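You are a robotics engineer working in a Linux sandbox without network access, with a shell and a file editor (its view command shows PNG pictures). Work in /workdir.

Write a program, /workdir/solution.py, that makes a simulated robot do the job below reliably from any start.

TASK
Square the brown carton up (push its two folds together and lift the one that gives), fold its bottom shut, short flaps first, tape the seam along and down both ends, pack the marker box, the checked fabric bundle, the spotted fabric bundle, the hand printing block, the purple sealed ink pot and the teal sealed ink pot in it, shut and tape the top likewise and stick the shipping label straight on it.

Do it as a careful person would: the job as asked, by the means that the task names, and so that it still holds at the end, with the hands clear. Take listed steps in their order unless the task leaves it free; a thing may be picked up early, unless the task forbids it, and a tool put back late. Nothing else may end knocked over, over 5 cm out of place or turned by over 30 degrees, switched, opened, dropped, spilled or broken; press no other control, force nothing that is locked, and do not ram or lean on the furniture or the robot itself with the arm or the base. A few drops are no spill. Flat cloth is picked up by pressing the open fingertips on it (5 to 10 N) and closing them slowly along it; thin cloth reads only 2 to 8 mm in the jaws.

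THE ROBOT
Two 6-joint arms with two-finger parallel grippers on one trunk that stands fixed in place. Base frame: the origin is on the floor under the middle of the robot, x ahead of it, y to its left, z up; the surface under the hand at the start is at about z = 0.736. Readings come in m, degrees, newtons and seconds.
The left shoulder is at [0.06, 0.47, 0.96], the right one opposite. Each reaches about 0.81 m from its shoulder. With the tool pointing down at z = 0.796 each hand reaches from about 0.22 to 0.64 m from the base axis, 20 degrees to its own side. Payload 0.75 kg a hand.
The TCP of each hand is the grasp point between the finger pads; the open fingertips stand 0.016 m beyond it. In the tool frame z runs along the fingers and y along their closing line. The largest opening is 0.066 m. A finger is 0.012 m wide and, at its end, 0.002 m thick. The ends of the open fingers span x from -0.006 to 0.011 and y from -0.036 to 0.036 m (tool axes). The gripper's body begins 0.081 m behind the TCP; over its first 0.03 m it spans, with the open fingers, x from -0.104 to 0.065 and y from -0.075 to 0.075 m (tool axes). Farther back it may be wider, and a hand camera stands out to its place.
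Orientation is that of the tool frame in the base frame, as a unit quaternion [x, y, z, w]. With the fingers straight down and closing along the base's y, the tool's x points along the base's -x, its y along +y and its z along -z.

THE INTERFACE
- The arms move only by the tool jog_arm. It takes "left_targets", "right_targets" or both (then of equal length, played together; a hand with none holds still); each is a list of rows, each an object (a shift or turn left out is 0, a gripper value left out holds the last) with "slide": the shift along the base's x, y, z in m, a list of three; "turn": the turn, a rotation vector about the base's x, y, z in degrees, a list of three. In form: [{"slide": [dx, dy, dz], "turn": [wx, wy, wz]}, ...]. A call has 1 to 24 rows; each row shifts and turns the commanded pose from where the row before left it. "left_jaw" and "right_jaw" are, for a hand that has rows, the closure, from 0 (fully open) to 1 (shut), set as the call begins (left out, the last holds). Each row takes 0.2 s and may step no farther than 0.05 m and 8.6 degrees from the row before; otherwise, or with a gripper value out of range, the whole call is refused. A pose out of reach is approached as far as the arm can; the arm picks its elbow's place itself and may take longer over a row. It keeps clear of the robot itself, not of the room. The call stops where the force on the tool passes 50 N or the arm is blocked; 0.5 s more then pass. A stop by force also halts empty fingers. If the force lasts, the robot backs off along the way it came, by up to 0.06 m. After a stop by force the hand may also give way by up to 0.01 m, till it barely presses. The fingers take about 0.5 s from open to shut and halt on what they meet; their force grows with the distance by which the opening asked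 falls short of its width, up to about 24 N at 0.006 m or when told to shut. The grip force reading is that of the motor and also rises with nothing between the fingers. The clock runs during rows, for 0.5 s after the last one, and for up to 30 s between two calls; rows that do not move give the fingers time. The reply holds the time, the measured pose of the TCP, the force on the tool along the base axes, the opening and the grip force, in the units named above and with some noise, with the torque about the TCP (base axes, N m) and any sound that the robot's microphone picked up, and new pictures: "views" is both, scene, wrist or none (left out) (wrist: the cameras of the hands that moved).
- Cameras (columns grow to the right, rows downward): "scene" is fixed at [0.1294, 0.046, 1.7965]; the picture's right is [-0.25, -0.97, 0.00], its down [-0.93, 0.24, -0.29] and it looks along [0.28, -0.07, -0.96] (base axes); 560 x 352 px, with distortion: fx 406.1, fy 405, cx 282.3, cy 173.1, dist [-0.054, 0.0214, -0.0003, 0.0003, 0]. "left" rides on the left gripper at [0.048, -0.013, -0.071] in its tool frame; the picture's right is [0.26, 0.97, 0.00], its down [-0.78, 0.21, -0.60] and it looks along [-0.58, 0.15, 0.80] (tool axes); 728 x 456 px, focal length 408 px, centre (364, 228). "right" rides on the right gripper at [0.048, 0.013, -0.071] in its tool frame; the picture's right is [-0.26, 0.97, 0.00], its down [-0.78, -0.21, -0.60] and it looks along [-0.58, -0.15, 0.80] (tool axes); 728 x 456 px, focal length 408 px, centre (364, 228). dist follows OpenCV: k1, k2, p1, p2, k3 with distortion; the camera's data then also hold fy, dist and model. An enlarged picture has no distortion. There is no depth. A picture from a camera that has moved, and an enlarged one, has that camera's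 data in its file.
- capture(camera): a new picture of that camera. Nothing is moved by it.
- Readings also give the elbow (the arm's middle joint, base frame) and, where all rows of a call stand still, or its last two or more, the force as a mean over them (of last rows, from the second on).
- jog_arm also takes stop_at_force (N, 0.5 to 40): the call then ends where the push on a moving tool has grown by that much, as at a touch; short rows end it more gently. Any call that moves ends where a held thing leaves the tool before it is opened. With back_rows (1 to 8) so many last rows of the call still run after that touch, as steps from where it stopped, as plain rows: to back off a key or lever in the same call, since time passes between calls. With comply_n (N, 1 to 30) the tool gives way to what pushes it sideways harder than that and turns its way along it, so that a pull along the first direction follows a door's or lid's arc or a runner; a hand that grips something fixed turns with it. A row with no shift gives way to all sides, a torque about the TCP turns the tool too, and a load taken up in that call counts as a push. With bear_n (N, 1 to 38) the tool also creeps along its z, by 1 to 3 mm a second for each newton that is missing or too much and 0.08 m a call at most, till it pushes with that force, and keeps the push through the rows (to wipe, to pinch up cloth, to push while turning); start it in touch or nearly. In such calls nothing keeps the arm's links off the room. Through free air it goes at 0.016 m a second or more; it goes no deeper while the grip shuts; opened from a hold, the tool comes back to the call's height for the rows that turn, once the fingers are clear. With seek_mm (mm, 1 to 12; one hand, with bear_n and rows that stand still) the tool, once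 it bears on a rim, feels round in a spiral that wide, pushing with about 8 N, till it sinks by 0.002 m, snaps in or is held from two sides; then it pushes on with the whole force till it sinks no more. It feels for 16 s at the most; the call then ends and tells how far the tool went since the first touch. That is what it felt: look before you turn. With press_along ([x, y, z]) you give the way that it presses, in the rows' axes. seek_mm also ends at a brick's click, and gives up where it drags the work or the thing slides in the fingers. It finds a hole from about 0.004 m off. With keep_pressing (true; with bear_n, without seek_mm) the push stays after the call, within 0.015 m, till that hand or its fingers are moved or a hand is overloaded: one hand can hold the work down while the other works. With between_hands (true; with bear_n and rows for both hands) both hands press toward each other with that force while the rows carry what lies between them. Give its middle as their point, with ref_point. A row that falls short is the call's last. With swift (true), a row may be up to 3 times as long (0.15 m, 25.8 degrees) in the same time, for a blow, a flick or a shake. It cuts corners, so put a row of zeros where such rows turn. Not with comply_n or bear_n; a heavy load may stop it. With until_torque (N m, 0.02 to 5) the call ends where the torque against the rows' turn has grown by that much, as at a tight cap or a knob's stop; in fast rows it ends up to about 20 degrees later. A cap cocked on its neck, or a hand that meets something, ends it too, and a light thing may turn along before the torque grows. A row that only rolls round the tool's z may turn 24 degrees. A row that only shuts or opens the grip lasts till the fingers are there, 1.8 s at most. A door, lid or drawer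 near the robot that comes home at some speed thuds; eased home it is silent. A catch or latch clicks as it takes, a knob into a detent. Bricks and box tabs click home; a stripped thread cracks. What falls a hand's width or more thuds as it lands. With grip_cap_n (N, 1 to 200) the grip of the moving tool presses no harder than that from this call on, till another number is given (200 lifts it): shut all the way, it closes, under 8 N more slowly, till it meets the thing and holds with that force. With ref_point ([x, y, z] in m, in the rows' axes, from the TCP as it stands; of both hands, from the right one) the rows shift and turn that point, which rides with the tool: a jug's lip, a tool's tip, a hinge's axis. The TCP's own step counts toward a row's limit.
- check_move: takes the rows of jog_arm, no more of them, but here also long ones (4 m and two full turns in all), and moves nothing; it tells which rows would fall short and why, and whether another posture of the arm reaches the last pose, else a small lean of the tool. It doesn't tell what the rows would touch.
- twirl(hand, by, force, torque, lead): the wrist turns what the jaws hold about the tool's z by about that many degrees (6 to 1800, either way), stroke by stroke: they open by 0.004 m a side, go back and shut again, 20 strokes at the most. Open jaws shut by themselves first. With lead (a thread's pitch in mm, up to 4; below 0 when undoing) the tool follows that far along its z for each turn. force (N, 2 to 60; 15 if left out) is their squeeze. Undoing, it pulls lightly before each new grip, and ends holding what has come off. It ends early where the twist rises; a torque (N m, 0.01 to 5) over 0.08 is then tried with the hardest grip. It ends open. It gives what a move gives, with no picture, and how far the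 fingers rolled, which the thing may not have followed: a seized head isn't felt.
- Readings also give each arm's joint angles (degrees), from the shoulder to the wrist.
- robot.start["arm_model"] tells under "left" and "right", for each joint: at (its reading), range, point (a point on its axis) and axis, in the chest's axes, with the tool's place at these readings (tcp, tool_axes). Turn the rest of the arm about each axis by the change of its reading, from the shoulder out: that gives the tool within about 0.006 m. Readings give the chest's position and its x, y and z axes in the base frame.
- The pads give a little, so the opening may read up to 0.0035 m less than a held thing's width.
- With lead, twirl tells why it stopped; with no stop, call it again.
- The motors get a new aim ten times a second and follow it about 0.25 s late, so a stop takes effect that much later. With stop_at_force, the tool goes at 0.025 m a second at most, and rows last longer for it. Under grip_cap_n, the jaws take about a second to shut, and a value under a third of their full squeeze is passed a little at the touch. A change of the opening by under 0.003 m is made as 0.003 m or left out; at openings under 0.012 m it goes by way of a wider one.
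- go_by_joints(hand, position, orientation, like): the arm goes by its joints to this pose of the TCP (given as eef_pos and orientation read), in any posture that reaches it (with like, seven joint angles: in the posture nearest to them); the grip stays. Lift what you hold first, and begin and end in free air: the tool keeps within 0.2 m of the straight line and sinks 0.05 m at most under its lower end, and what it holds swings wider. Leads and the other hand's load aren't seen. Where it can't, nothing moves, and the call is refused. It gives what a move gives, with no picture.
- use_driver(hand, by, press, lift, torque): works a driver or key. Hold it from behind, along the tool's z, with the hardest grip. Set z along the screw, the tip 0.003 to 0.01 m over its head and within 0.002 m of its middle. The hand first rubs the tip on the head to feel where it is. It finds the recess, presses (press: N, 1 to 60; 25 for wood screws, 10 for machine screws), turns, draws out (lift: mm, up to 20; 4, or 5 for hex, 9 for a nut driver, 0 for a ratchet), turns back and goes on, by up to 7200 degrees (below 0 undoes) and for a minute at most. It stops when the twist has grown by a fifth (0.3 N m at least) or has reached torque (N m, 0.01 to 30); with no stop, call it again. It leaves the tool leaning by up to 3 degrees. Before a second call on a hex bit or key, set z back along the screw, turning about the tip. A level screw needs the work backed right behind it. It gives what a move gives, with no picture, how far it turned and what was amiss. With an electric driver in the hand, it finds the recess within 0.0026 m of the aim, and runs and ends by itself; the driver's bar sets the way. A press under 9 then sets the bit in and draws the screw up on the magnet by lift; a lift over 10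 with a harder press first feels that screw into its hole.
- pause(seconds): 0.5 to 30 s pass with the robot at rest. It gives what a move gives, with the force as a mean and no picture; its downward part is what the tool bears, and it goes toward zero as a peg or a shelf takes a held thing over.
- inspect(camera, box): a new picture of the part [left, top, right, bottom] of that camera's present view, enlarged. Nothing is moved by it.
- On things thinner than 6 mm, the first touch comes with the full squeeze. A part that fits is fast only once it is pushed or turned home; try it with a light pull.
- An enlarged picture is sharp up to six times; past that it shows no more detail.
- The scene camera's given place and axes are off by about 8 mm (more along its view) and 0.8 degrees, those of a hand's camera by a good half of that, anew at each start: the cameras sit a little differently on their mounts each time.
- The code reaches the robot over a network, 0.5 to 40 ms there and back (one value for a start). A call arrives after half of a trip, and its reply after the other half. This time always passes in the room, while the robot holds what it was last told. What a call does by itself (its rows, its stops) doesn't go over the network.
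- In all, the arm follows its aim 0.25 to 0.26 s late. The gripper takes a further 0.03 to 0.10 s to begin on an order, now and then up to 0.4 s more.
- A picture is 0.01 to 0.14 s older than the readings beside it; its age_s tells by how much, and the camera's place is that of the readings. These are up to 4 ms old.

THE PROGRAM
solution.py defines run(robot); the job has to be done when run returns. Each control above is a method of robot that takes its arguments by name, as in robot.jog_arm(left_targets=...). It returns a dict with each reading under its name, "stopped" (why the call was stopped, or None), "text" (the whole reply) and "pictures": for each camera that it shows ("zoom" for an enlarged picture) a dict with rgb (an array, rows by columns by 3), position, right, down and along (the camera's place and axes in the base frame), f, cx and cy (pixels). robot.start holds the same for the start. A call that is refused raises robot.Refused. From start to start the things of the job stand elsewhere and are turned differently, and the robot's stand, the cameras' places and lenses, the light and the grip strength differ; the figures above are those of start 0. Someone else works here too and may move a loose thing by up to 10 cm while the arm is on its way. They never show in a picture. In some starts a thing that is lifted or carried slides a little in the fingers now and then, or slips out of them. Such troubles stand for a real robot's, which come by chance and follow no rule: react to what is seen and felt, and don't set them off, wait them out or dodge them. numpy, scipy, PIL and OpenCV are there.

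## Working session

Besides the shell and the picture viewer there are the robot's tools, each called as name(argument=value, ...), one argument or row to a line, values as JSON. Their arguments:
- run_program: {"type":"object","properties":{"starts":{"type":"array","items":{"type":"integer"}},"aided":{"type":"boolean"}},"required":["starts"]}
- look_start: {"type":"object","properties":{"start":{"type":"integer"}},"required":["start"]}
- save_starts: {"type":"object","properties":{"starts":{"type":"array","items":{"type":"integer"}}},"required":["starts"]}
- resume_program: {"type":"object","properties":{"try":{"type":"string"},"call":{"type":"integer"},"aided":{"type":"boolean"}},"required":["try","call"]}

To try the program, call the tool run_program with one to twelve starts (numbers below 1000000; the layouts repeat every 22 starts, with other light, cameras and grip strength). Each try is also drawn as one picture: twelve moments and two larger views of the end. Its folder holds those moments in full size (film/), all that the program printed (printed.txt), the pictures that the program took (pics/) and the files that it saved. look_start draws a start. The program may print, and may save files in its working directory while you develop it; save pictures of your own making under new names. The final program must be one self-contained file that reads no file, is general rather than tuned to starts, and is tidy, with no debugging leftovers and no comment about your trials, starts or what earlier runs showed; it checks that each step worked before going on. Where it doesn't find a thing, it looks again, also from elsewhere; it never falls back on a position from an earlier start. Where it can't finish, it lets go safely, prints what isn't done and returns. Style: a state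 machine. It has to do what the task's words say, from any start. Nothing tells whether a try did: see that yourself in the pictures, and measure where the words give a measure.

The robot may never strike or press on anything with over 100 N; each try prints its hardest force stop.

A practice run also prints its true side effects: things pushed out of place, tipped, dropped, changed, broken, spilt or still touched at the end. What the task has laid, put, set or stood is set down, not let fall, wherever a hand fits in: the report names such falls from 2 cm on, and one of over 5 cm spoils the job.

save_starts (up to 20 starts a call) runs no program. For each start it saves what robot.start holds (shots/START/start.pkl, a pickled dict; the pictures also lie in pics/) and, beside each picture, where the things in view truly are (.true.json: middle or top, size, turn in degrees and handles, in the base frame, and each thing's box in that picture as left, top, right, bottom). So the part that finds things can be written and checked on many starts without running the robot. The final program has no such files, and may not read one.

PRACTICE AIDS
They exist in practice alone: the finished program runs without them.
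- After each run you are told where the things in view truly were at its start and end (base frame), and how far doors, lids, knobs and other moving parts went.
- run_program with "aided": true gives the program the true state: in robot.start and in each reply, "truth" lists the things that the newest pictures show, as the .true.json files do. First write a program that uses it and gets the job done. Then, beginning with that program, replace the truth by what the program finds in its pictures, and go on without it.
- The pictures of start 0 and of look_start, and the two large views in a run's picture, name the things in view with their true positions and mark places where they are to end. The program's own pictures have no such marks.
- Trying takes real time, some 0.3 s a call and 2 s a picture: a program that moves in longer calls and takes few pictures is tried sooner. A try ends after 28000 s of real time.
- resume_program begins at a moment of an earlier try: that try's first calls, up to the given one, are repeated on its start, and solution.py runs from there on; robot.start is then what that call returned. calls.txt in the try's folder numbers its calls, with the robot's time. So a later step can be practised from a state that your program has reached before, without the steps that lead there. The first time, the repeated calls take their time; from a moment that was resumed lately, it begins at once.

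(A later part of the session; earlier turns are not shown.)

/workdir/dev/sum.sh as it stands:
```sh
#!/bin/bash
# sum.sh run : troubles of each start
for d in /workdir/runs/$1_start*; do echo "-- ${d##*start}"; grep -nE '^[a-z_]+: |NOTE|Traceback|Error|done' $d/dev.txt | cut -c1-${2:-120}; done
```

```bash
cd /workdir; ls; dev/sum.sh 151 200 | head -120
```

```text
__pycache__
cal
dev
montage.py
pics
runs
shots
solution.py
src
src_081
src_097
src_103
src_106
src_110
src_114
src_128
src_133
src_135
src_136
src_144
src_old
start0
tmp
-- 1005
165:   822 done [-0. -2. -2.] -1 0 [-2. -1.] op 0.0101 e [-2. -1.  0.]
167:All done.
-- 1037
15:stand_up: the carton is not as it should be
19:brace: the right hand cannot reach [ 0.52 -0.05  1.04]
23:brace: the right hand cannot reach [ 0.52 -0.05  1.04]
27:brace: the right hand cannot reach [ 0.52 -0.05  1.04]
31:brace: the right hand cannot reach [ 0.52 -0.05  1.04]
35:brace: the right hand cannot reach [ 0.52 -0.05  1.04]
38:Not done: fold and tape its bottom; turn it over; pack the marker box; pack the checked fabric bundle; pack the spotted fabric bundle; pack the hand printing block; pack the purple ink pot; pack th
-- 1047
67:take_good: the marker box has been moved
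174:   853 done [-7. -7. -2.] 0 0 [-2. -1.] op 0.01 e [-1. -0.  1.]
176:All done.
-- 1052
37:take_gun: the tape gun slides in the fingers
179:   894 done [ 0. -1. -0.] -2 0 [-1. -0.] op 0.01 e [-1.  1.  0.]
181:All done.
-- 1095
11:square_up: the folds do not give
89:take_good: the checked fabric bundle has been moved
164:tape_far_end: the tape did not run onto the far end
184:tape_far_end: the tape did not run onto the far end
209:check_tape: the tape does not cover the seam
214:check_tape: the tape does not cover the seam
232:tape_far_end: the tape did not run onto the far end
236:Not done: fold and tape its top; stick the label on
-- 52
145:tape_seam: the tape did not run onto the near half
180:   916 done [-5.  2. -3.] 1 0 [-3. -2.] op 0.0099 e [-0. -0.  1.]
182:All done.
-- 53
9:square_up: the folds do not give
171:   854 done [-2.  6. -1.] 1 0 [-1. -1.] op 0.0099 e [-0.  1. -0.]
173:All done.
-- 54
9:square_up: the folds do not give
171:   858 done [-1.  5. -1.] 1 0 [-1. -1.] op 0.01 e [ 1.  0. -0.]
173:All done.
-- 55
159:   795 done [ 0. -6. -1.] -1 0 [-2. -1.] op 0.01 e [-1. -1.  1.]
161:All done.
-- 56
9:square_up: the folds do not give
16:square_up: the folds do not give
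166:838 NOTE right hand out of reach, approached as far as the arm can: row 3 (row 3: the arm would meet the robot's body; short by 0.004 m and 0.0 degrees)
167:take_label: a pose was out of reach
176:   884 done [-1.  6. -1.] 2 0 [-2. -1.] op 0.0099 e [-1. -0. -0.]
178:All done.
-- 57
159:   816 done [-5. -4. -2.] 1 0 [-2. -2.] op 0.01 e [-2. -2.  1.]
161:All done.
-- 58
9:square_up: the folds do not give
35:fold_back: the carton has strayed from its place
54:take_gun: the tape gun has been moved
62:take_gun: the tape gun has been moved
80:take_gun: the tape gun has been moved
98:take_gun: the tape gun has been moved
101:Not done: fold and tape its bottom; turn it over; pack the marker box; pack the checked fabric bundle; pack the spotted fabric bundle; pack the hand printing block; pack the purple ink pot; pack t
```

```bash
cd /workdir; wc src/*; sed -n 1,420p src/60_job.py
```

```text
   239   1190   8228 src/10_geometry.py
   352   1814  16367 src/20_rig.py
   163   1078   9093 src/30_calibration.py
   144    882   7251 src/40_sight.py
    96    702   5245 src/45_things.py
   191   1240   9111 src/50_carton.py
  1220   6255  62170 src/60_job.py
  2405  13161 117465 total


# ----------------------------------------------------------------- the job

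LYING_X, FOLDING_Y, BEARING, LOADED_REACH = 0.475, -0.045, 15, 0.54


def lifted(side, pose, height, reach=0.575):
    """A hand's pose that much higher, drawn in if need be so that its wrist stays within reach of the shoulder."""
    wrist = pose.at(0, 0, -HAND) + height * UP - shoulder(side)
    surplus = max(norm(level(wrist)) - math.sqrt(reach ** 2 - wrist[2] ** 2), 0)
    return pose.moved(height * UP - surplus * unit(level(wrist)))


def raised(side, q, height, reach=0.575):
    """The same for a posture, with the wrist's joints unchanged."""
    return np.r_[posture(side, lifted(side, tool_pose(side, q), height, reach))[:3], q[3:]]


class Job:
    """A state machine: each state is a method that does one step, checks it and returns the next state. A failed
    check raises Trouble; each stage of the job names a state that then sees how things stand and picks up from there."""

    MOST_MISHAPS = 4

    def __init__(self, robot):
        self.rig = Rig(robot)
        self.left, self.right = self.rig.arms
        self.goods, self.gun, self.label = goods(), tape_gun(), shipping_label()
        self.stages = [("find the things", "review_table"),
                       ("square the carton up", "review_tube"),
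                       ("fold and tape its bottom", "review_flaps"),
                       ("turn it over", "review_box"),
                       *((f"pack the {good.name}", "review_good") for good in self.goods),
                       ("fold and tape its top", "review_flaps"),
                       ("stick the label on", "review_label")]
        self.table, self.crease_strength, self.mishaps = TABLE, 1.1, 0
        self.edge = self.carton = self.crease_site = self.standing_sites = self.taping_sites = None
        self.gun_in_hand = self.gun_rest = self.pick = self.slant = None
        self.folds, self.creased, self.rips = OPEN_FLAPS, np.zeros(4), Counter()
        self.gun_dropped = self.levered = self.lid_held = self.label_laid = False

    def run(self):
        state = self.get_ready
        while state:
            state = self.step(state)
        print("Not done: " + "; ".join(task for task, _ in self.stages) if self.stages else "All done.")

    def step(self, state):
        try:
            return state()
        except Trouble as trouble:
            print(f"{state.__name__}: {trouble}")
            self.mishaps += 1
            if self.mishaps <= self.MOST_MISHAPS:
                return getattr(self, self.stages[0][1])
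            return self.give_up if self.mishaps <= self.MOST_MISHAPS + 3 else None

    def end_stage(self):
        self.stages.pop(0)
        self.mishaps, self.creased, self.rips = 0, np.zeros(4), Counter()

    def give_up(self):
        self.put_down_gun()
        self.put_down_good()
        self.withdraw(self.right, self.left)

    # ---- clearing the hands

    def rise(self, arm, height=0.23):
        """Raise a hand's fingertips straight up to a height above the table."""
        arm.relax()
        track = [arm.goal_q]
        for _ in np.arange(arm.goal.at(*TIP)[2], self.table + height, 0.015):
            q = joints_for(arm.side, lifted(arm.side, tool_pose(arm.side, track[-1]), 0.015), track[-1])[0]
            track.append(q if ease(q) > -3 and np.abs(q - track[-1]).max() < 8 else raised(arm.side, track[-1], 0.015))
        self.rig.play({arm: track})

    def withdraw(self, *arms):
        """Let go, back away and park, one hand after the other; a hand that holds the carton goes last."""
        for arm in sorted(arms, key=lambda arm: arm.holds):
            arm.relax()
            if self.levered and arm is self.left:
                self.release_back_flap()
            if np.abs(arm.goal_q - arm.parked).max() > 5:
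                self.rig.hold(arm)
                self.rig.grip({arm: min(arm.opening + 0.016, WIDE)}, grip_cap_n=200)
                for length in (0.06, 0.03):
                    clear = arm.goal.moved(0.01 * UP - length * arm.goal.R[:, 2])
                    if ease(joints_for(arm.side, clear, arm.goal_q)[0]) > -6 and clear.at(0, 0, -HAND)[0] > 0.15:
                        self.rig.move({arm: clear}, speed=0.05)
                        break
                self.rise(arm, 0.32)
                self.rig.park(arm)
            self.rig.go_by_joints(arm, arm.parked)
            self.lid_held &= arm is self.right

    # ---- looking

    def views_of_table(self, arm, thing):
        """One view after another, from the scene camera and from a free hand; first those of where a thing lay."""
        def from_hand(q):
            self.rig.swing({arm: q}, jaws={arm: WIDE})
            view = self.rig.look(arm)
            self.rig.park(arm)
            return view

        if thing.pose:
            yield self.rig.overlook(thing.pose.at(*thing.middle), 0.2)
            way = thing.pose.at(*thing.middle) - shoulder(arm.side)
            turn, nod = np.clip(-arm.side * bearing(way), -15, 35), min(122 - atan2(norm(level(way)) - 0.26, 0.45), 115)
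            yield from_hand(vec(turn, -10, 95, 0, nod, 0))
        for y in (0.35, 0, 0.6, -0.35):
            yield self.rig.overlook(vec(0.48, y * arm.side, self.table), 0.26)
        yield from map(from_hand, SURVEY[[13, 4, 12, 6]])

    def past_carton(self, view):
        """A view in which the carton counts for nothing; the printing block and the tape gun have its colours."""
        elsewhere = outline(view, widened(self.carton.pieces(self.folds), 0.007)) == 0
        for colour in CARD:
            view.colours[colour] &= elsewhere
        return view

    def find(self, thing, arm, height=0.0):
        """Look until a view clearly shows the whole thing and what lies round it; failing that, take the best sight."""
        sights, region = [], (thing.pose.at(*thing.patch_at), 0.35) if thing.pose else (shoulder(arm.side), 0.78)
        for view in map(self.past_carton, self.views_of_table(arm, thing)):
            for pose in thing.search(view, arm.table + height, *region):
                close = self.past_carton(self.rig.overlook(pose.at(*thing.middle), 0.07 + norm(thing.high - thing.low) / 2))
                pose = thing.refine([view, close], pose)
                whole = view if view.shows(view.project(np.vstack(thing.at(pose))), 15).all() else close
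                likeness, unseen = thing.likeness(whole, pose), self.hidden_share(whole, thing, pose)
                if likeness > 0.8 and unseen < 0.25:
                    thing.pose = pose
                    return
                if likeness > thing.least_likeness:
                    sights.append((likeness - 0.3 * unseen, pose))
        if not sights:
            raise Trouble(f"the {thing.name} is not to be seen")
        thing.pose = max(sights, key=lambda sight: sight[0])[1]

    def hidden_share(self, view, thing, pose):
        """How much of a thing's least visible piece the arms hide, and the carton if the thing lies beyond that."""
        middle, camera = pose.at(*thing.middle), view.pose.p
        beyond = norm(level(middle - camera)) > norm(level(self.carton.middle - camera)) and not self.carton.contains(middle)
        screens = view.arms + (self.carton.pieces(self.folds) if beyond and self.carton.square else [])
        return max(hidden(view, [piece], screens) for piece in thing.at(pose))

    @staticmethod
    def confirm(thing, view, within=0.012):
        """Make sure, with a hand about to take a thing, that it still lies where it was seen; gives its shift."""
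        pose = thing.refine([view], thing.pose)
        shift = pose.at(*thing.middle) - thing.pose.at(*thing.middle)
        if share(view, thing.colours, outline(view, thing.at(pose))) < 0.2 or norm(shift) > within:
            raise Trouble(f"the {thing.name} has been moved")
        return shift

    def confirm_carton(self, folds=OPEN_FLAPS):
        """The same for the carton, however it stands or lies."""
        middle = self.carton.middle
        view = self.rig.overlook(middle, 0.25)

        def pieces(x, y, yaw):
            return self.carton._replace(pose=self.carton.pose.swung(middle, UP, yaw).moved(vec(x, y, 0))).pieces(folds)

        x, y, yaw = fit([view], CARD, pieces, (0, 0, 0), (0.01, 0.01, 4), stiffness=100)
        if math.hypot(x, y) > 0.009 or abs(yaw) > 4:
            raise Trouble("the carton has been moved")

    def check_carton(self, view, pieces):
        region = outline(view, pieces)
        bare = cv2.erode(np.uint8(view.painted("table")), np.ones((7, 7), np.uint8))
        if share(view, CARD, region) < min(0.3, 0.55 - 0.7 * hidden(view, pieces, view.arms)) or bare[region > 0].mean() > 0.03:
            raise Trouble("the carton is not as it should be")

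    def spot_carton(self, height):
        """A view of the whole working place, and the middle of the carton in it if its top is so high."""
        view = self.rig.overlook(vec(0.45, 0, self.table), 0.4)
        spots = blobs(view, CARD, self.table + height, 0.35)
        if not len(spots):
            raise Trouble("the carton is not to be seen")
        return view, spots[0]

    def see_flat_carton(self):
        view, spot = self.spot_carton(0)
        x, y, yaw = fit([view], ("card",), lambda *place: flat_carton(*place, self.table), (*spot[:2], 0), (0.03, 0.03, 12))
        self.carton = Carton(lying(x, y, self.table, yaw, 2), 2, False)
        self.check_carton(view, self.carton.pieces())
        return view

    def see_lying_carton(self, middle, *corner):
        def carton(x, y, yaw, corner=90):
            return Carton(lying(x, y, self.table, yaw, max(corner, 2)), max(corner, 2), self.carton.upright)

        view = self.rig.overlook(middle, 0.28)
        self.carton = carton(*fit([view], CARD, lambda *numbers: carton(*numbers).pieces(),
                                  (*middle[:2], 0, *corner), (0.02, 0.02, 6, 8)[:3 + len(corner)]))
        self.check_carton(view, self.carton.pieces())

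    def see_carton(self, folds=OPEN_FLAPS, sheared=False):
        """Find the standing carton near where it was."""
        def carton(x, y, yaw, corner=90):
            return Carton(placed(x, y, self.table, yaw), corner, self.carton.upright)

        view, count = self.rig.overlook(self.carton.middle, 0.23), 3 + sheared
        if sheared:
            self.carton = max(map(self.carton.sheared, range(15, 100, 5)),
                              key=lambda option: np.vdot(view.evidence(CARD), outline(view, option.pieces(folds))))
        guess, steps = (*self.carton.pose.p[:2], self.carton.pose.yaw, self.carton.corner), (0.012, 0.012, 5, 6)
        self.carton = carton(*fit([view], CARD, lambda *numbers: carton(*numbers).pieces(folds), guess[:count], steps[:count], stiffness=60))
        self.folds = folds
        self.check_carton(view, self.carton.pieces(folds))
        return view

    def stands_at(self, site, shift, turn):
        return norm(level(self.carton.pose.p - site.p)) < shift and abs(self.carton.pose.yaw - site.yaw) < turn

    def stands_for_taping(self):
        """Whether the gun can get round the carton; there is more leeway toward the right shoulder."""
        site = self.taping_sites[self.carton.upright].then(placed(-0.005, -0.007, 0, 1.5))
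        return self.stands_at(site, 0.021 + 0.002 * self.mishaps, 4 + 0.5 * self.mishaps)

    # ---- getting ready

    def get_ready(self):
        rig = self.rig
        for arm in rig.arms:
            rig.go_by_joints(arm, READY)
        hand_views = calibrate(rig)
        view = self.see_flat_carton()
        guess = (*self.carton.middle[:2], bearing(-self.carton.pose.R[:, 2]), TABLE)
        self.table = fit([view] + hand_views[6:12] + hand_views[20:26], ("card",), flat_carton, guess, (0.004, 0.004, 1, 0.006))[3] + 0.002
        self.left.table = self.right.table = self.table
        self.edge = table_edge(view, self.table)
        return self.take_stock

    def take_stock(self):
        """Find all things, and choose where the carton is to stand."""
        for thing in self.goods:
            self.find(thing, self.left)
        self.find(self.gun, self.right, GUN_HEIGHT)
        self.find(self.label, self.right, LABEL_HEIGHT)
        edge = self.edge.at(0, -self.edge.p[1] - 0.08, 0)[0]
        ahead = np.clip(edge + 0.075, 0.41, 0.45) - shoulder(-1)[0]
        self.taping_sites = []
        for reach in (0.548, 0.575):
            aside = min(math.sqrt(reach ** 2 - ahead ** 2), 0.43)
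            self.taping_sites.append(placed(*(shoulder(-1)[:2] + (ahead, aside)), self.table, atan2(aside, ahead)))

        near = max(edge + 0.055, 0.35)

        def room(y):
            folds = np.array(list(itertools.product(np.arange(near - 0.14, LYING_X + 0.14, 0.02),
                                                    (y - 2 * HALF_WIDE, y + 2 * HALF_LONG), [self.table])))
            hands = [self.room_at_folds(vec(x, y, self.table + BOARD), 0) for x in np.linspace(near, LYING_X, 4)]
            return min(self.room(folds), *hands, 0.03) - 0.01 * abs(y + 0.05)

        self.crease_site = vec(near, max(np.arange(-0.15, 0.03, 0.005), key=room), BOARD)
        ahead = np.clip(edge + 0.1, 0.385, 0.42)
        self.standing_sites = [placed(ahead, min(self.crease_site[1] - 0.01, FOLDING_Y), self.table, -4),
                               placed(ahead, 0.6 * (ahead - 0.385), self.table, 2)]
        self.end_stage()
        return self.line_up

    def review_table(self):
        self.withdraw(*self.rig.arms)
        return self.get_ready if self.mishaps > 1 or not self.edge else self.take_stock

    def room(self, points, but=None):
        """How far some points keep from the loose things on the table."""
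        return clearance(points, [piece for thing in (*self.goods, self.gun) if thing is not but for piece in thing.at(thing.pose)])

    def room_at_folds(self, crease, yaw):
        return self.room(np.vstack([pose.points(hand_points(WIDE)) for pose in straddle(crease, yaw, 2, 0.008)]))

    # ---- opening the carton

    def feel_table(self, poses):
        """Lower the outer fingertips onto the table and note its height for each hand."""
        for depth in np.arange(0.003, 0.02, 0.0025):
            self.rig.move({arm: pose.moved(-depth * UP) for arm, pose in poses.items()}, speed=0.02)
            for arm in poses:
                arm.table = arm.pose.at(*arm.push_point)[2]
            poses = {arm: pose for arm, pose in poses.items() if arm.lag()[2] > -0.004}
            if not poses:
                break
        felt = [arm.table for arm in self.rig.arms]
        if poses or np.abs(np.subtract(felt, self.table)).max() > 0.0075:
            self.left.table = self.right.table = self.table
            raise Trouble("the fingers did not come down on the table")
        self.table = np.mean(felt)

    def at_folds(self, crease, yaw, corner=2, gap=0.0):
        return {arm: pose.moved(arm.table * UP) for arm, pose in zip(self.rig.arms, straddle(crease, yaw, corner, gap))}

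    def squeeze(self, stations, force, seat=0, speed=0.06):
        """Push the folds together, and toward the crease that the carton rests on, while the hands go through
        stations (crease, yaw, corner); gives their distance."""
        arms, poses = self.rig.arms, [self.at_folds(*station) for station in stations]
        crease, yaw = stations[-1][:2]
        for arm in arms:
            down_the_wall = unit(crease + arm.table * UP - poses[-1][arm].at(*arm.push_point))
            arm.push = seat * down_the_wall - arm.side * force * heading(yaw + 90)
        self.rig.move({arm: [pose[arm] for pose in poses] for arm in arms}, speed=speed)
        return norm(np.subtract(*(arm.pose.at(*arm.push_point) for arm in arms)))

    def line_up(self):
        """Take the flat carton between the hands, where they have room, and slide it straight before the robot."""
        rig, arms, site = self.rig, self.rig.arms, self.crease_site
        self.see_flat_carton()
        yaw = bearing(-self.carton.pose.R[:, 2])
        crease = level(self.carton.middle) - (HALF_LONG - HALF_WIDE) * heading(yaw + 90) + BOARD * UP

        def stations(along):
            start, end = crease + along * heading(yaw), site + along * X
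            return [(start + (end - start) * done, yaw * (1 - done)) for done in np.linspace(0, 1, 6)]

        def room(along):
            return min(0.012, *(self.room_at_folds(p + self.table * UP, turn) for p, turn in stations(along))) - 0.02 * abs(along)

        way = stations(max(np.arange(-0.1, 0.041, 0.01), key=room))
        crease, end = way[0][0], way[-1][0]
        for arm in arms:
            arm.push_point = TIP + arm.side * WIDE / 2 * Y
        over = self.at_folds(crease + 0.1 * UP, yaw, gap=0.008)
        rig.swing({arm: posture(arm.side, pose) for arm, pose in over.items()}, jaws=dict.fromkeys(arms, WIDE))
        rig.settle(*arms, within=0.002)
        self.confirm_carton()
        rig.move(self.at_folds(crease + 0.01 * UP, yaw, gap=0.008), speed=0.06)
        rig.settle(*arms)
        self.feel_table({arm: pose.moved((arm.table - pose.at(*arm.push_point)[2]) * UP) for arm, pose in over.items()})
        rig.move(self.at_folds(crease + 0.001 * UP, yaw, gap=0.008), speed=0.02)
        rig.move(self.at_folds(crease, yaw), speed=0.02)
        self.squeeze([(crease, yaw)], 4)
        span = self.squeeze(way[1:], 4, speed=0.03)
        if abs(span - 2 * (HALF_LONG + HALF_WIDE)) > 0.013:
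            raise Trouble("the carton is not between the hands")
        for arm in arms:
            arm.relax()
        for place in (end + 0.003 * UP, site + 0.004 * UP, site):
            rig.move(self.at_folds(place, 0, gap=0.006), speed=0.03)
        return self.square_up

    def square_up(self):
        """Push the two folds together, lift them until the carton is square, and lay it down again."""
        rig, arms, site = self.rig, self.rig.arms, self.crease_site

        def squeeze(corners, force, seat=0):
            return self.squeeze([(site, 0, corner) for corner in corners], force, seat)

        rig.settle(*arms)
        flat = [squeeze([2], force) for force in (0, 5, 9)][-1]
        squeeze([6, 12, 18], 9)
        if not any(flat - squeeze([18], force) > 0.002 + 0.00005 * force for force in (14, 18, 22, 25)):
            squeeze([18], 9)
            squeeze([12, 6, 2], 5)
            raise Trouble("the folds do not give")
        for corner, force in ((18, 12), (22, 10), (30, 8)):
            squeeze([corner], force)
        site = vec(LYING_X, *site[1:])
        lack = 0.0
        for corners, force, seat in (([30], 7, 1), ([38], 5, 5), ([50], 3, 7), ([62], 2, 8), ([70, 78], 2, 8), ([87], 2, 8),
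                                     ([96], 2, 8), ([87, 78], 2, 8), ([64, 50], 2, 8), ([40], 2, 8)):
            wanting = sum(arm.lag() @ (-arm.side * Y) + 0.001 for arm in arms) / sum(arm.give(Y) for arm in arms)
            lack = np.clip(lack + 0.7 * wanting, -5, 3)
            squeeze(corners, force + lack, seat)
        for arm in arms:
            arm.relax()
        rig.move({arm: [arm.goal.moved(vec(0, 0.02 * arm.side, 0)), arm.goal.moved(vec(0, 0.06 * arm.side, 0.025))] for arm in arms}, speed=0.05)
        rig.move({arm: arm.goal.moved(0.13 * UP) for arm in arms})
        rig.park(*arms)
        self.see_lying_carton(site + vec(0, 0.05, self.table + 0.05), 30)
        if self.carton.corner < 18:
            raise Trouble("the carton has sprung flat again")
        return self.stand_up

    def stand_up(self):
        """Take the lying carton by the upper flap of its near end and stand it on its far end."""
        rig, right = self.rig, self.right
        square = self.carton.sheared(90)
        pinch = square.back_pinch(-28)
        pinch = pinch.moved((square.back_pinch(0).p[2] - pinch.p[2]) * UP)
        before = pinch.moved(-0.055 * pinch.R[:, 2])
        rig.swing({right: posture(-1, before.moved(0.1 * UP), -1)}, jaws={right: 0.056})
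        rig.move({right: before})
        self.confirm_carton()
        rig.move({right: pinch}, speed=0.08)
        rig.grip({right: SHUT})
        rig.move({right: square.back_pinch(-18)}, speed=0.05)
        self.check_pinch(right)
        site = self.standing_sites[self.carton.upright]
        site = site.moved((right.table - site.p[2]) * UP)
        rig.cross(right, standing_track(right.goal_q, self.carton, site))
        rig.settle(right)
        self.carton = square._replace(pose=site)
        rig.move({right: [self.carton.back_pinch(0).moved(height * UP) for height in (0.008, -0.002)]}, speed=0.03)
        rig.move({right: self.carton.back_pinch(-3).moved(max(-right.lag()[2], 0) * UP)}, speed=0.03)
        self.check_pinch(right)
        self.see_carton(sheared=not self.carton.upright)
        self.end_stage()
        return self.let_go if self.carton.upright else self.crease_walls

    def crease_walls(self):
        """The open tube springs back askew: shear it well past square by its long flaps, so that it stays open."""
        rig, left, right = self.rig, self.left, self.right
        start, back = self.carton, right.goal
        rig.swing({left: posture(1, start.front_pinch.moved(0.07 * UP), -1)}, jaws={left: 0.03})
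        rig.settle(left)
        rig.move({left: start.front_pinch}, speed=0.06)
        rig.grip({left: SHUT})
        self.check_pinch(left)

        def shift(corner):
            y = start.sheared(90).pose.p[1]
            return (np.interp(corner, [min(start.corner, 80), 90, 140], [y, FOLDING_Y, FOLDING_Y + 0.025]) - y) * Y

        for corners, force in (((58, 74, 90), 1.4), ((105, 120, 130, 140), 2.6), ((120, 105, 88), 0)):
            for arm in rig.arms:
                arm.push_point, arm.push = TIP, -arm.side * force * start.pose.R[:, 1]
            rig.move({left: [start.sheared(corner).front_pinch.moved(shift(corner)) for corner in corners],
```

```bash
cd /workdir; cat runs/151_start58/dev.txt | cut -c1-220 | sed -n 1,105p
```

```text
== 0 get_ready t=0 k=1.10
      card 0.96 hid 0.00 table 0.019   42  seen [ 0.548 -0.005] 11 th 2/None err [ 4. -2.  6.] 0.0 t0 
== 42 take_stock t=68 k=1.10
== 58 line_up t=68 k=1.10
      card 0.97 hid 0.00 table 0.012   59  seen [ 0.549 -0.007] 11 th 2/None err [ 5. -4.  0.] -0.0 t0 
    cc [ 0.3  0.8 -0.1]
   table seen 0.7304 felt 0.7300 0.7303 edge 0.270 4
== 74 square_up t=106 k=1.10
square_up: the folds do not give
== 85 review_tube t=116 k=1.10
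      card 0.95 hid 0.00 table 0.009== 98 line_up1 t=138 k=1.10
      card 0.97 hid 0.00 table 0.008   99  seen [ 0.494 -0.006] 1 th 2/None err [ 5. -4. -0.] 0.3 t0 
    cc [ 0.2  0.7 -0.1]
   table seen 0.7301 felt 0.7304 0.7241 edge 0.270 4
== 116 square_up1 t=164 k=1.10
      card 0.97 hid 0.00 table 0.013   141  seen [ 0.606 -0.013] 1 th 25/None err [ 7. -4. -3.] -0.7 t0 
== 141 stand_up t=196 k=1.10
    cc [-0.3 -0.2  0.1]
      card 0.83 hid 0.15 table 0.041   158  seen [0.426 0.006] -3 th 36/36 err [ 8. -6. -4.] -0.2 t90 
== 158 crease_walls t=222 k=1.10
      card 0.79 hid 0.20 table 0.040   170  seen [ 0.386 -0.036] -3 th 82/82 err [ 9. -4. -4.] -0.4 t90 
== 170 fold_left t=250 k=1.10
      card 0.91 hid 0.13 table 0.029   192  seen [ 0.387 -0.046] -2 th 88/88 err [ 8. -2. -5.] -0.3 t90 lb86
== 192 fold_right t=281 k=1.07
== 203 carry_over t=303 k=1.00
      card 0.92 hid 0.15 table 0.016   204  seen [ 0.388 -0.041] -2 th 90/88 err [  8.  -2. -10.] -0.4 t90 lb95 bb44 rb89
      card 0.88 hid 0.21 table 0.010   213  seen [ 0.412 -0.051] 49 th 90/89 err [  6.  -2. -10.] -0.1 t90 lb92 bb44 rb88
== 213 fold_front t=322 k=1.00
      lid r lag [-3.  6. -0.]
== 226 fold_back t=339 k=1.03
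      card 0.91 hid 0.13 table 0.009   230  seen [ 0.411 -0.045] 55 th 90/88 err [ 8. -4. -4.] -0.6 t90 bb23
      lid l lag [-4. -5. -0.]
      card 0.78 hid 0.26 table 0.005   242  seen [ 0.41  -0.047] 57 th 90/88 err [ 7. -4. -4.] -0.8 t90 
      site off 10 5
fold_back: the carton has strayed from its place
       
== 243 review_flaps t=367 k=0.75
      card 0.97 hid 0.00 table 0.021   251  seen [ 0.392 -0.032] 55 th 90/None err [ 7. -4. -4.] -0.2 t90 
      site off 24 5
    cc [-0.6 -0.3  0.1]
      card 0.97 hid 0.00 table 0.024   267  seen [ 0.406 -0.048] 52 th 90/None err [ 7. -4. -4.] -0.9 t90 
== 267 retake_back_flap t=404 k=0.75
== 275 fold_front1 t=422 k=0.75
      lid r lag [-2.  3. -0.]
== 288 fold_back1 t=439 k=0.58
      card 0.90 hid 0.15 table 0.008   292  seen [ 0.423 -0.049] 55 th 90/89 err [ 7. -3. -4.] -0.3 t90 bb46
      lid l lag [-2. -3. -0.]
      card 0.77 hid 0.26 table 0.005   304  seen [ 0.424 -0.049] 55 th 90/89 err [ 7. -4. -4.] 0.0 t90 
      site off 14 3
       
== 305 take_gun t=466 k=0.55
    tape g scene [-9.  4.] 1 hand [-42.   8.] 0 sh 0.90
   red 0.08
take_gun: the tape gun has been moved
== 313 review_flaps1 t=476 k=0.55
      lid l lag [-2. -3. -0.]
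      card 0.77 hid 0.26 table 0.004   323  seen [ 0.423 -0.048] 55 th 90/89 err [ 6. -4. -4.] -0.8 t90 
      site off 14 3
== 323 take_gun1 t=495 k=0.55
    tape g scene [-9.  4.] 1 hand [-40.   7.] 0 sh 0.90
   red 0.08
take_gun: the tape gun has been moved
== 330 review_flaps2 t=504 k=0.55
      card 0.98 hid 0.00 table 0.016   345  seen [ 0.405 -0.034] 54 th 90/None err [ 6. -3. -4.] -0.1 t90 
      site off 15 4
    cc [-0.5  0.2  0.1]
      card 0.97 hid 0.00 table 0.016   360  seen [ 0.405 -0.046] 52 th 90/None err [ 6. -3. -4.] -0.4 t90 
== 360 retake_back_flap1 t=554 k=0.55
== 371 fold_front2 t=575 k=0.55
      lid r lag [ 1.  2. -0.]
== 384 fold_back2 t=592 k=0.57
      card 0.89 hid 0.15 table 0.016   388  seen [ 0.426 -0.048] 53 th 90/92 err [ 4. -1. -4.] -0.3 t90 bb46
      lid l lag [-2. -2. -0.]
      card 0.77 hid 0.26 table 0.010   400  seen [ 0.426 -0.048] 53 th 90/92 err [ 5. -1. -4.] -0.3 t90 
      site off 16 1
       
== 401 take_gun2 t=620 k=0.56
    tape g scene [-9.  4.] 1 hand [-38.   7.] 0 sh 0.89
   red 0.07
take_gun: the tape gun has been moved
== 411 review_flaps3 t=631 k=0.56
      card 0.97 hid 0.00 table 0.017   426  seen [ 0.41  -0.031] 54 th 90/None err [ 5. -2. -4.] 0.1 t90 
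      site off 17 4
    cc [-0.6  0.2  0.1]
      card 0.97 hid 0.00 table 0.018   443  seen [ 0.405 -0.047] 52 th 90/None err [ 6. -2. -4.] -0.0 t90 
== 443 retake_back_flap2 t=684 k=0.56
== 453 fold_front3 t=705 k=0.56
      lid r lag [ 0.  3. -0.]
== 466 fold_back3 t=721 k=0.57
      card 0.89 hid 0.15 table 0.015   470  seen [ 0.423 -0.048] 53 th 90/92 err [ 4. -2. -4.] 0.5 t90 bb46
      lid l lag [-1. -2. -0.]
      card 0.77 hid 0.26 table 0.007   482  seen [ 0.423 -0.047] 53 th 90/92 err [ 4. -1. -4.] 0.4 t90 
      site off 15 2
       
== 483 take_gun3 t=749 k=0.55
    tape g scene [-9.  4.] 1 hand [-42.   7.] 0 sh 0.89
   red 0.08
take_gun: the tape gun has been moved
== 491 give_up t=759 k=0.55
       
Not done: fold and tape its bottom; turn it over; pack the marker box; pack the checked fabric bundle; pack the spotted fabric bundle; pack the hand printing block; pack the purple ink pot; pack the teal ink pot; fold an
end 506
```

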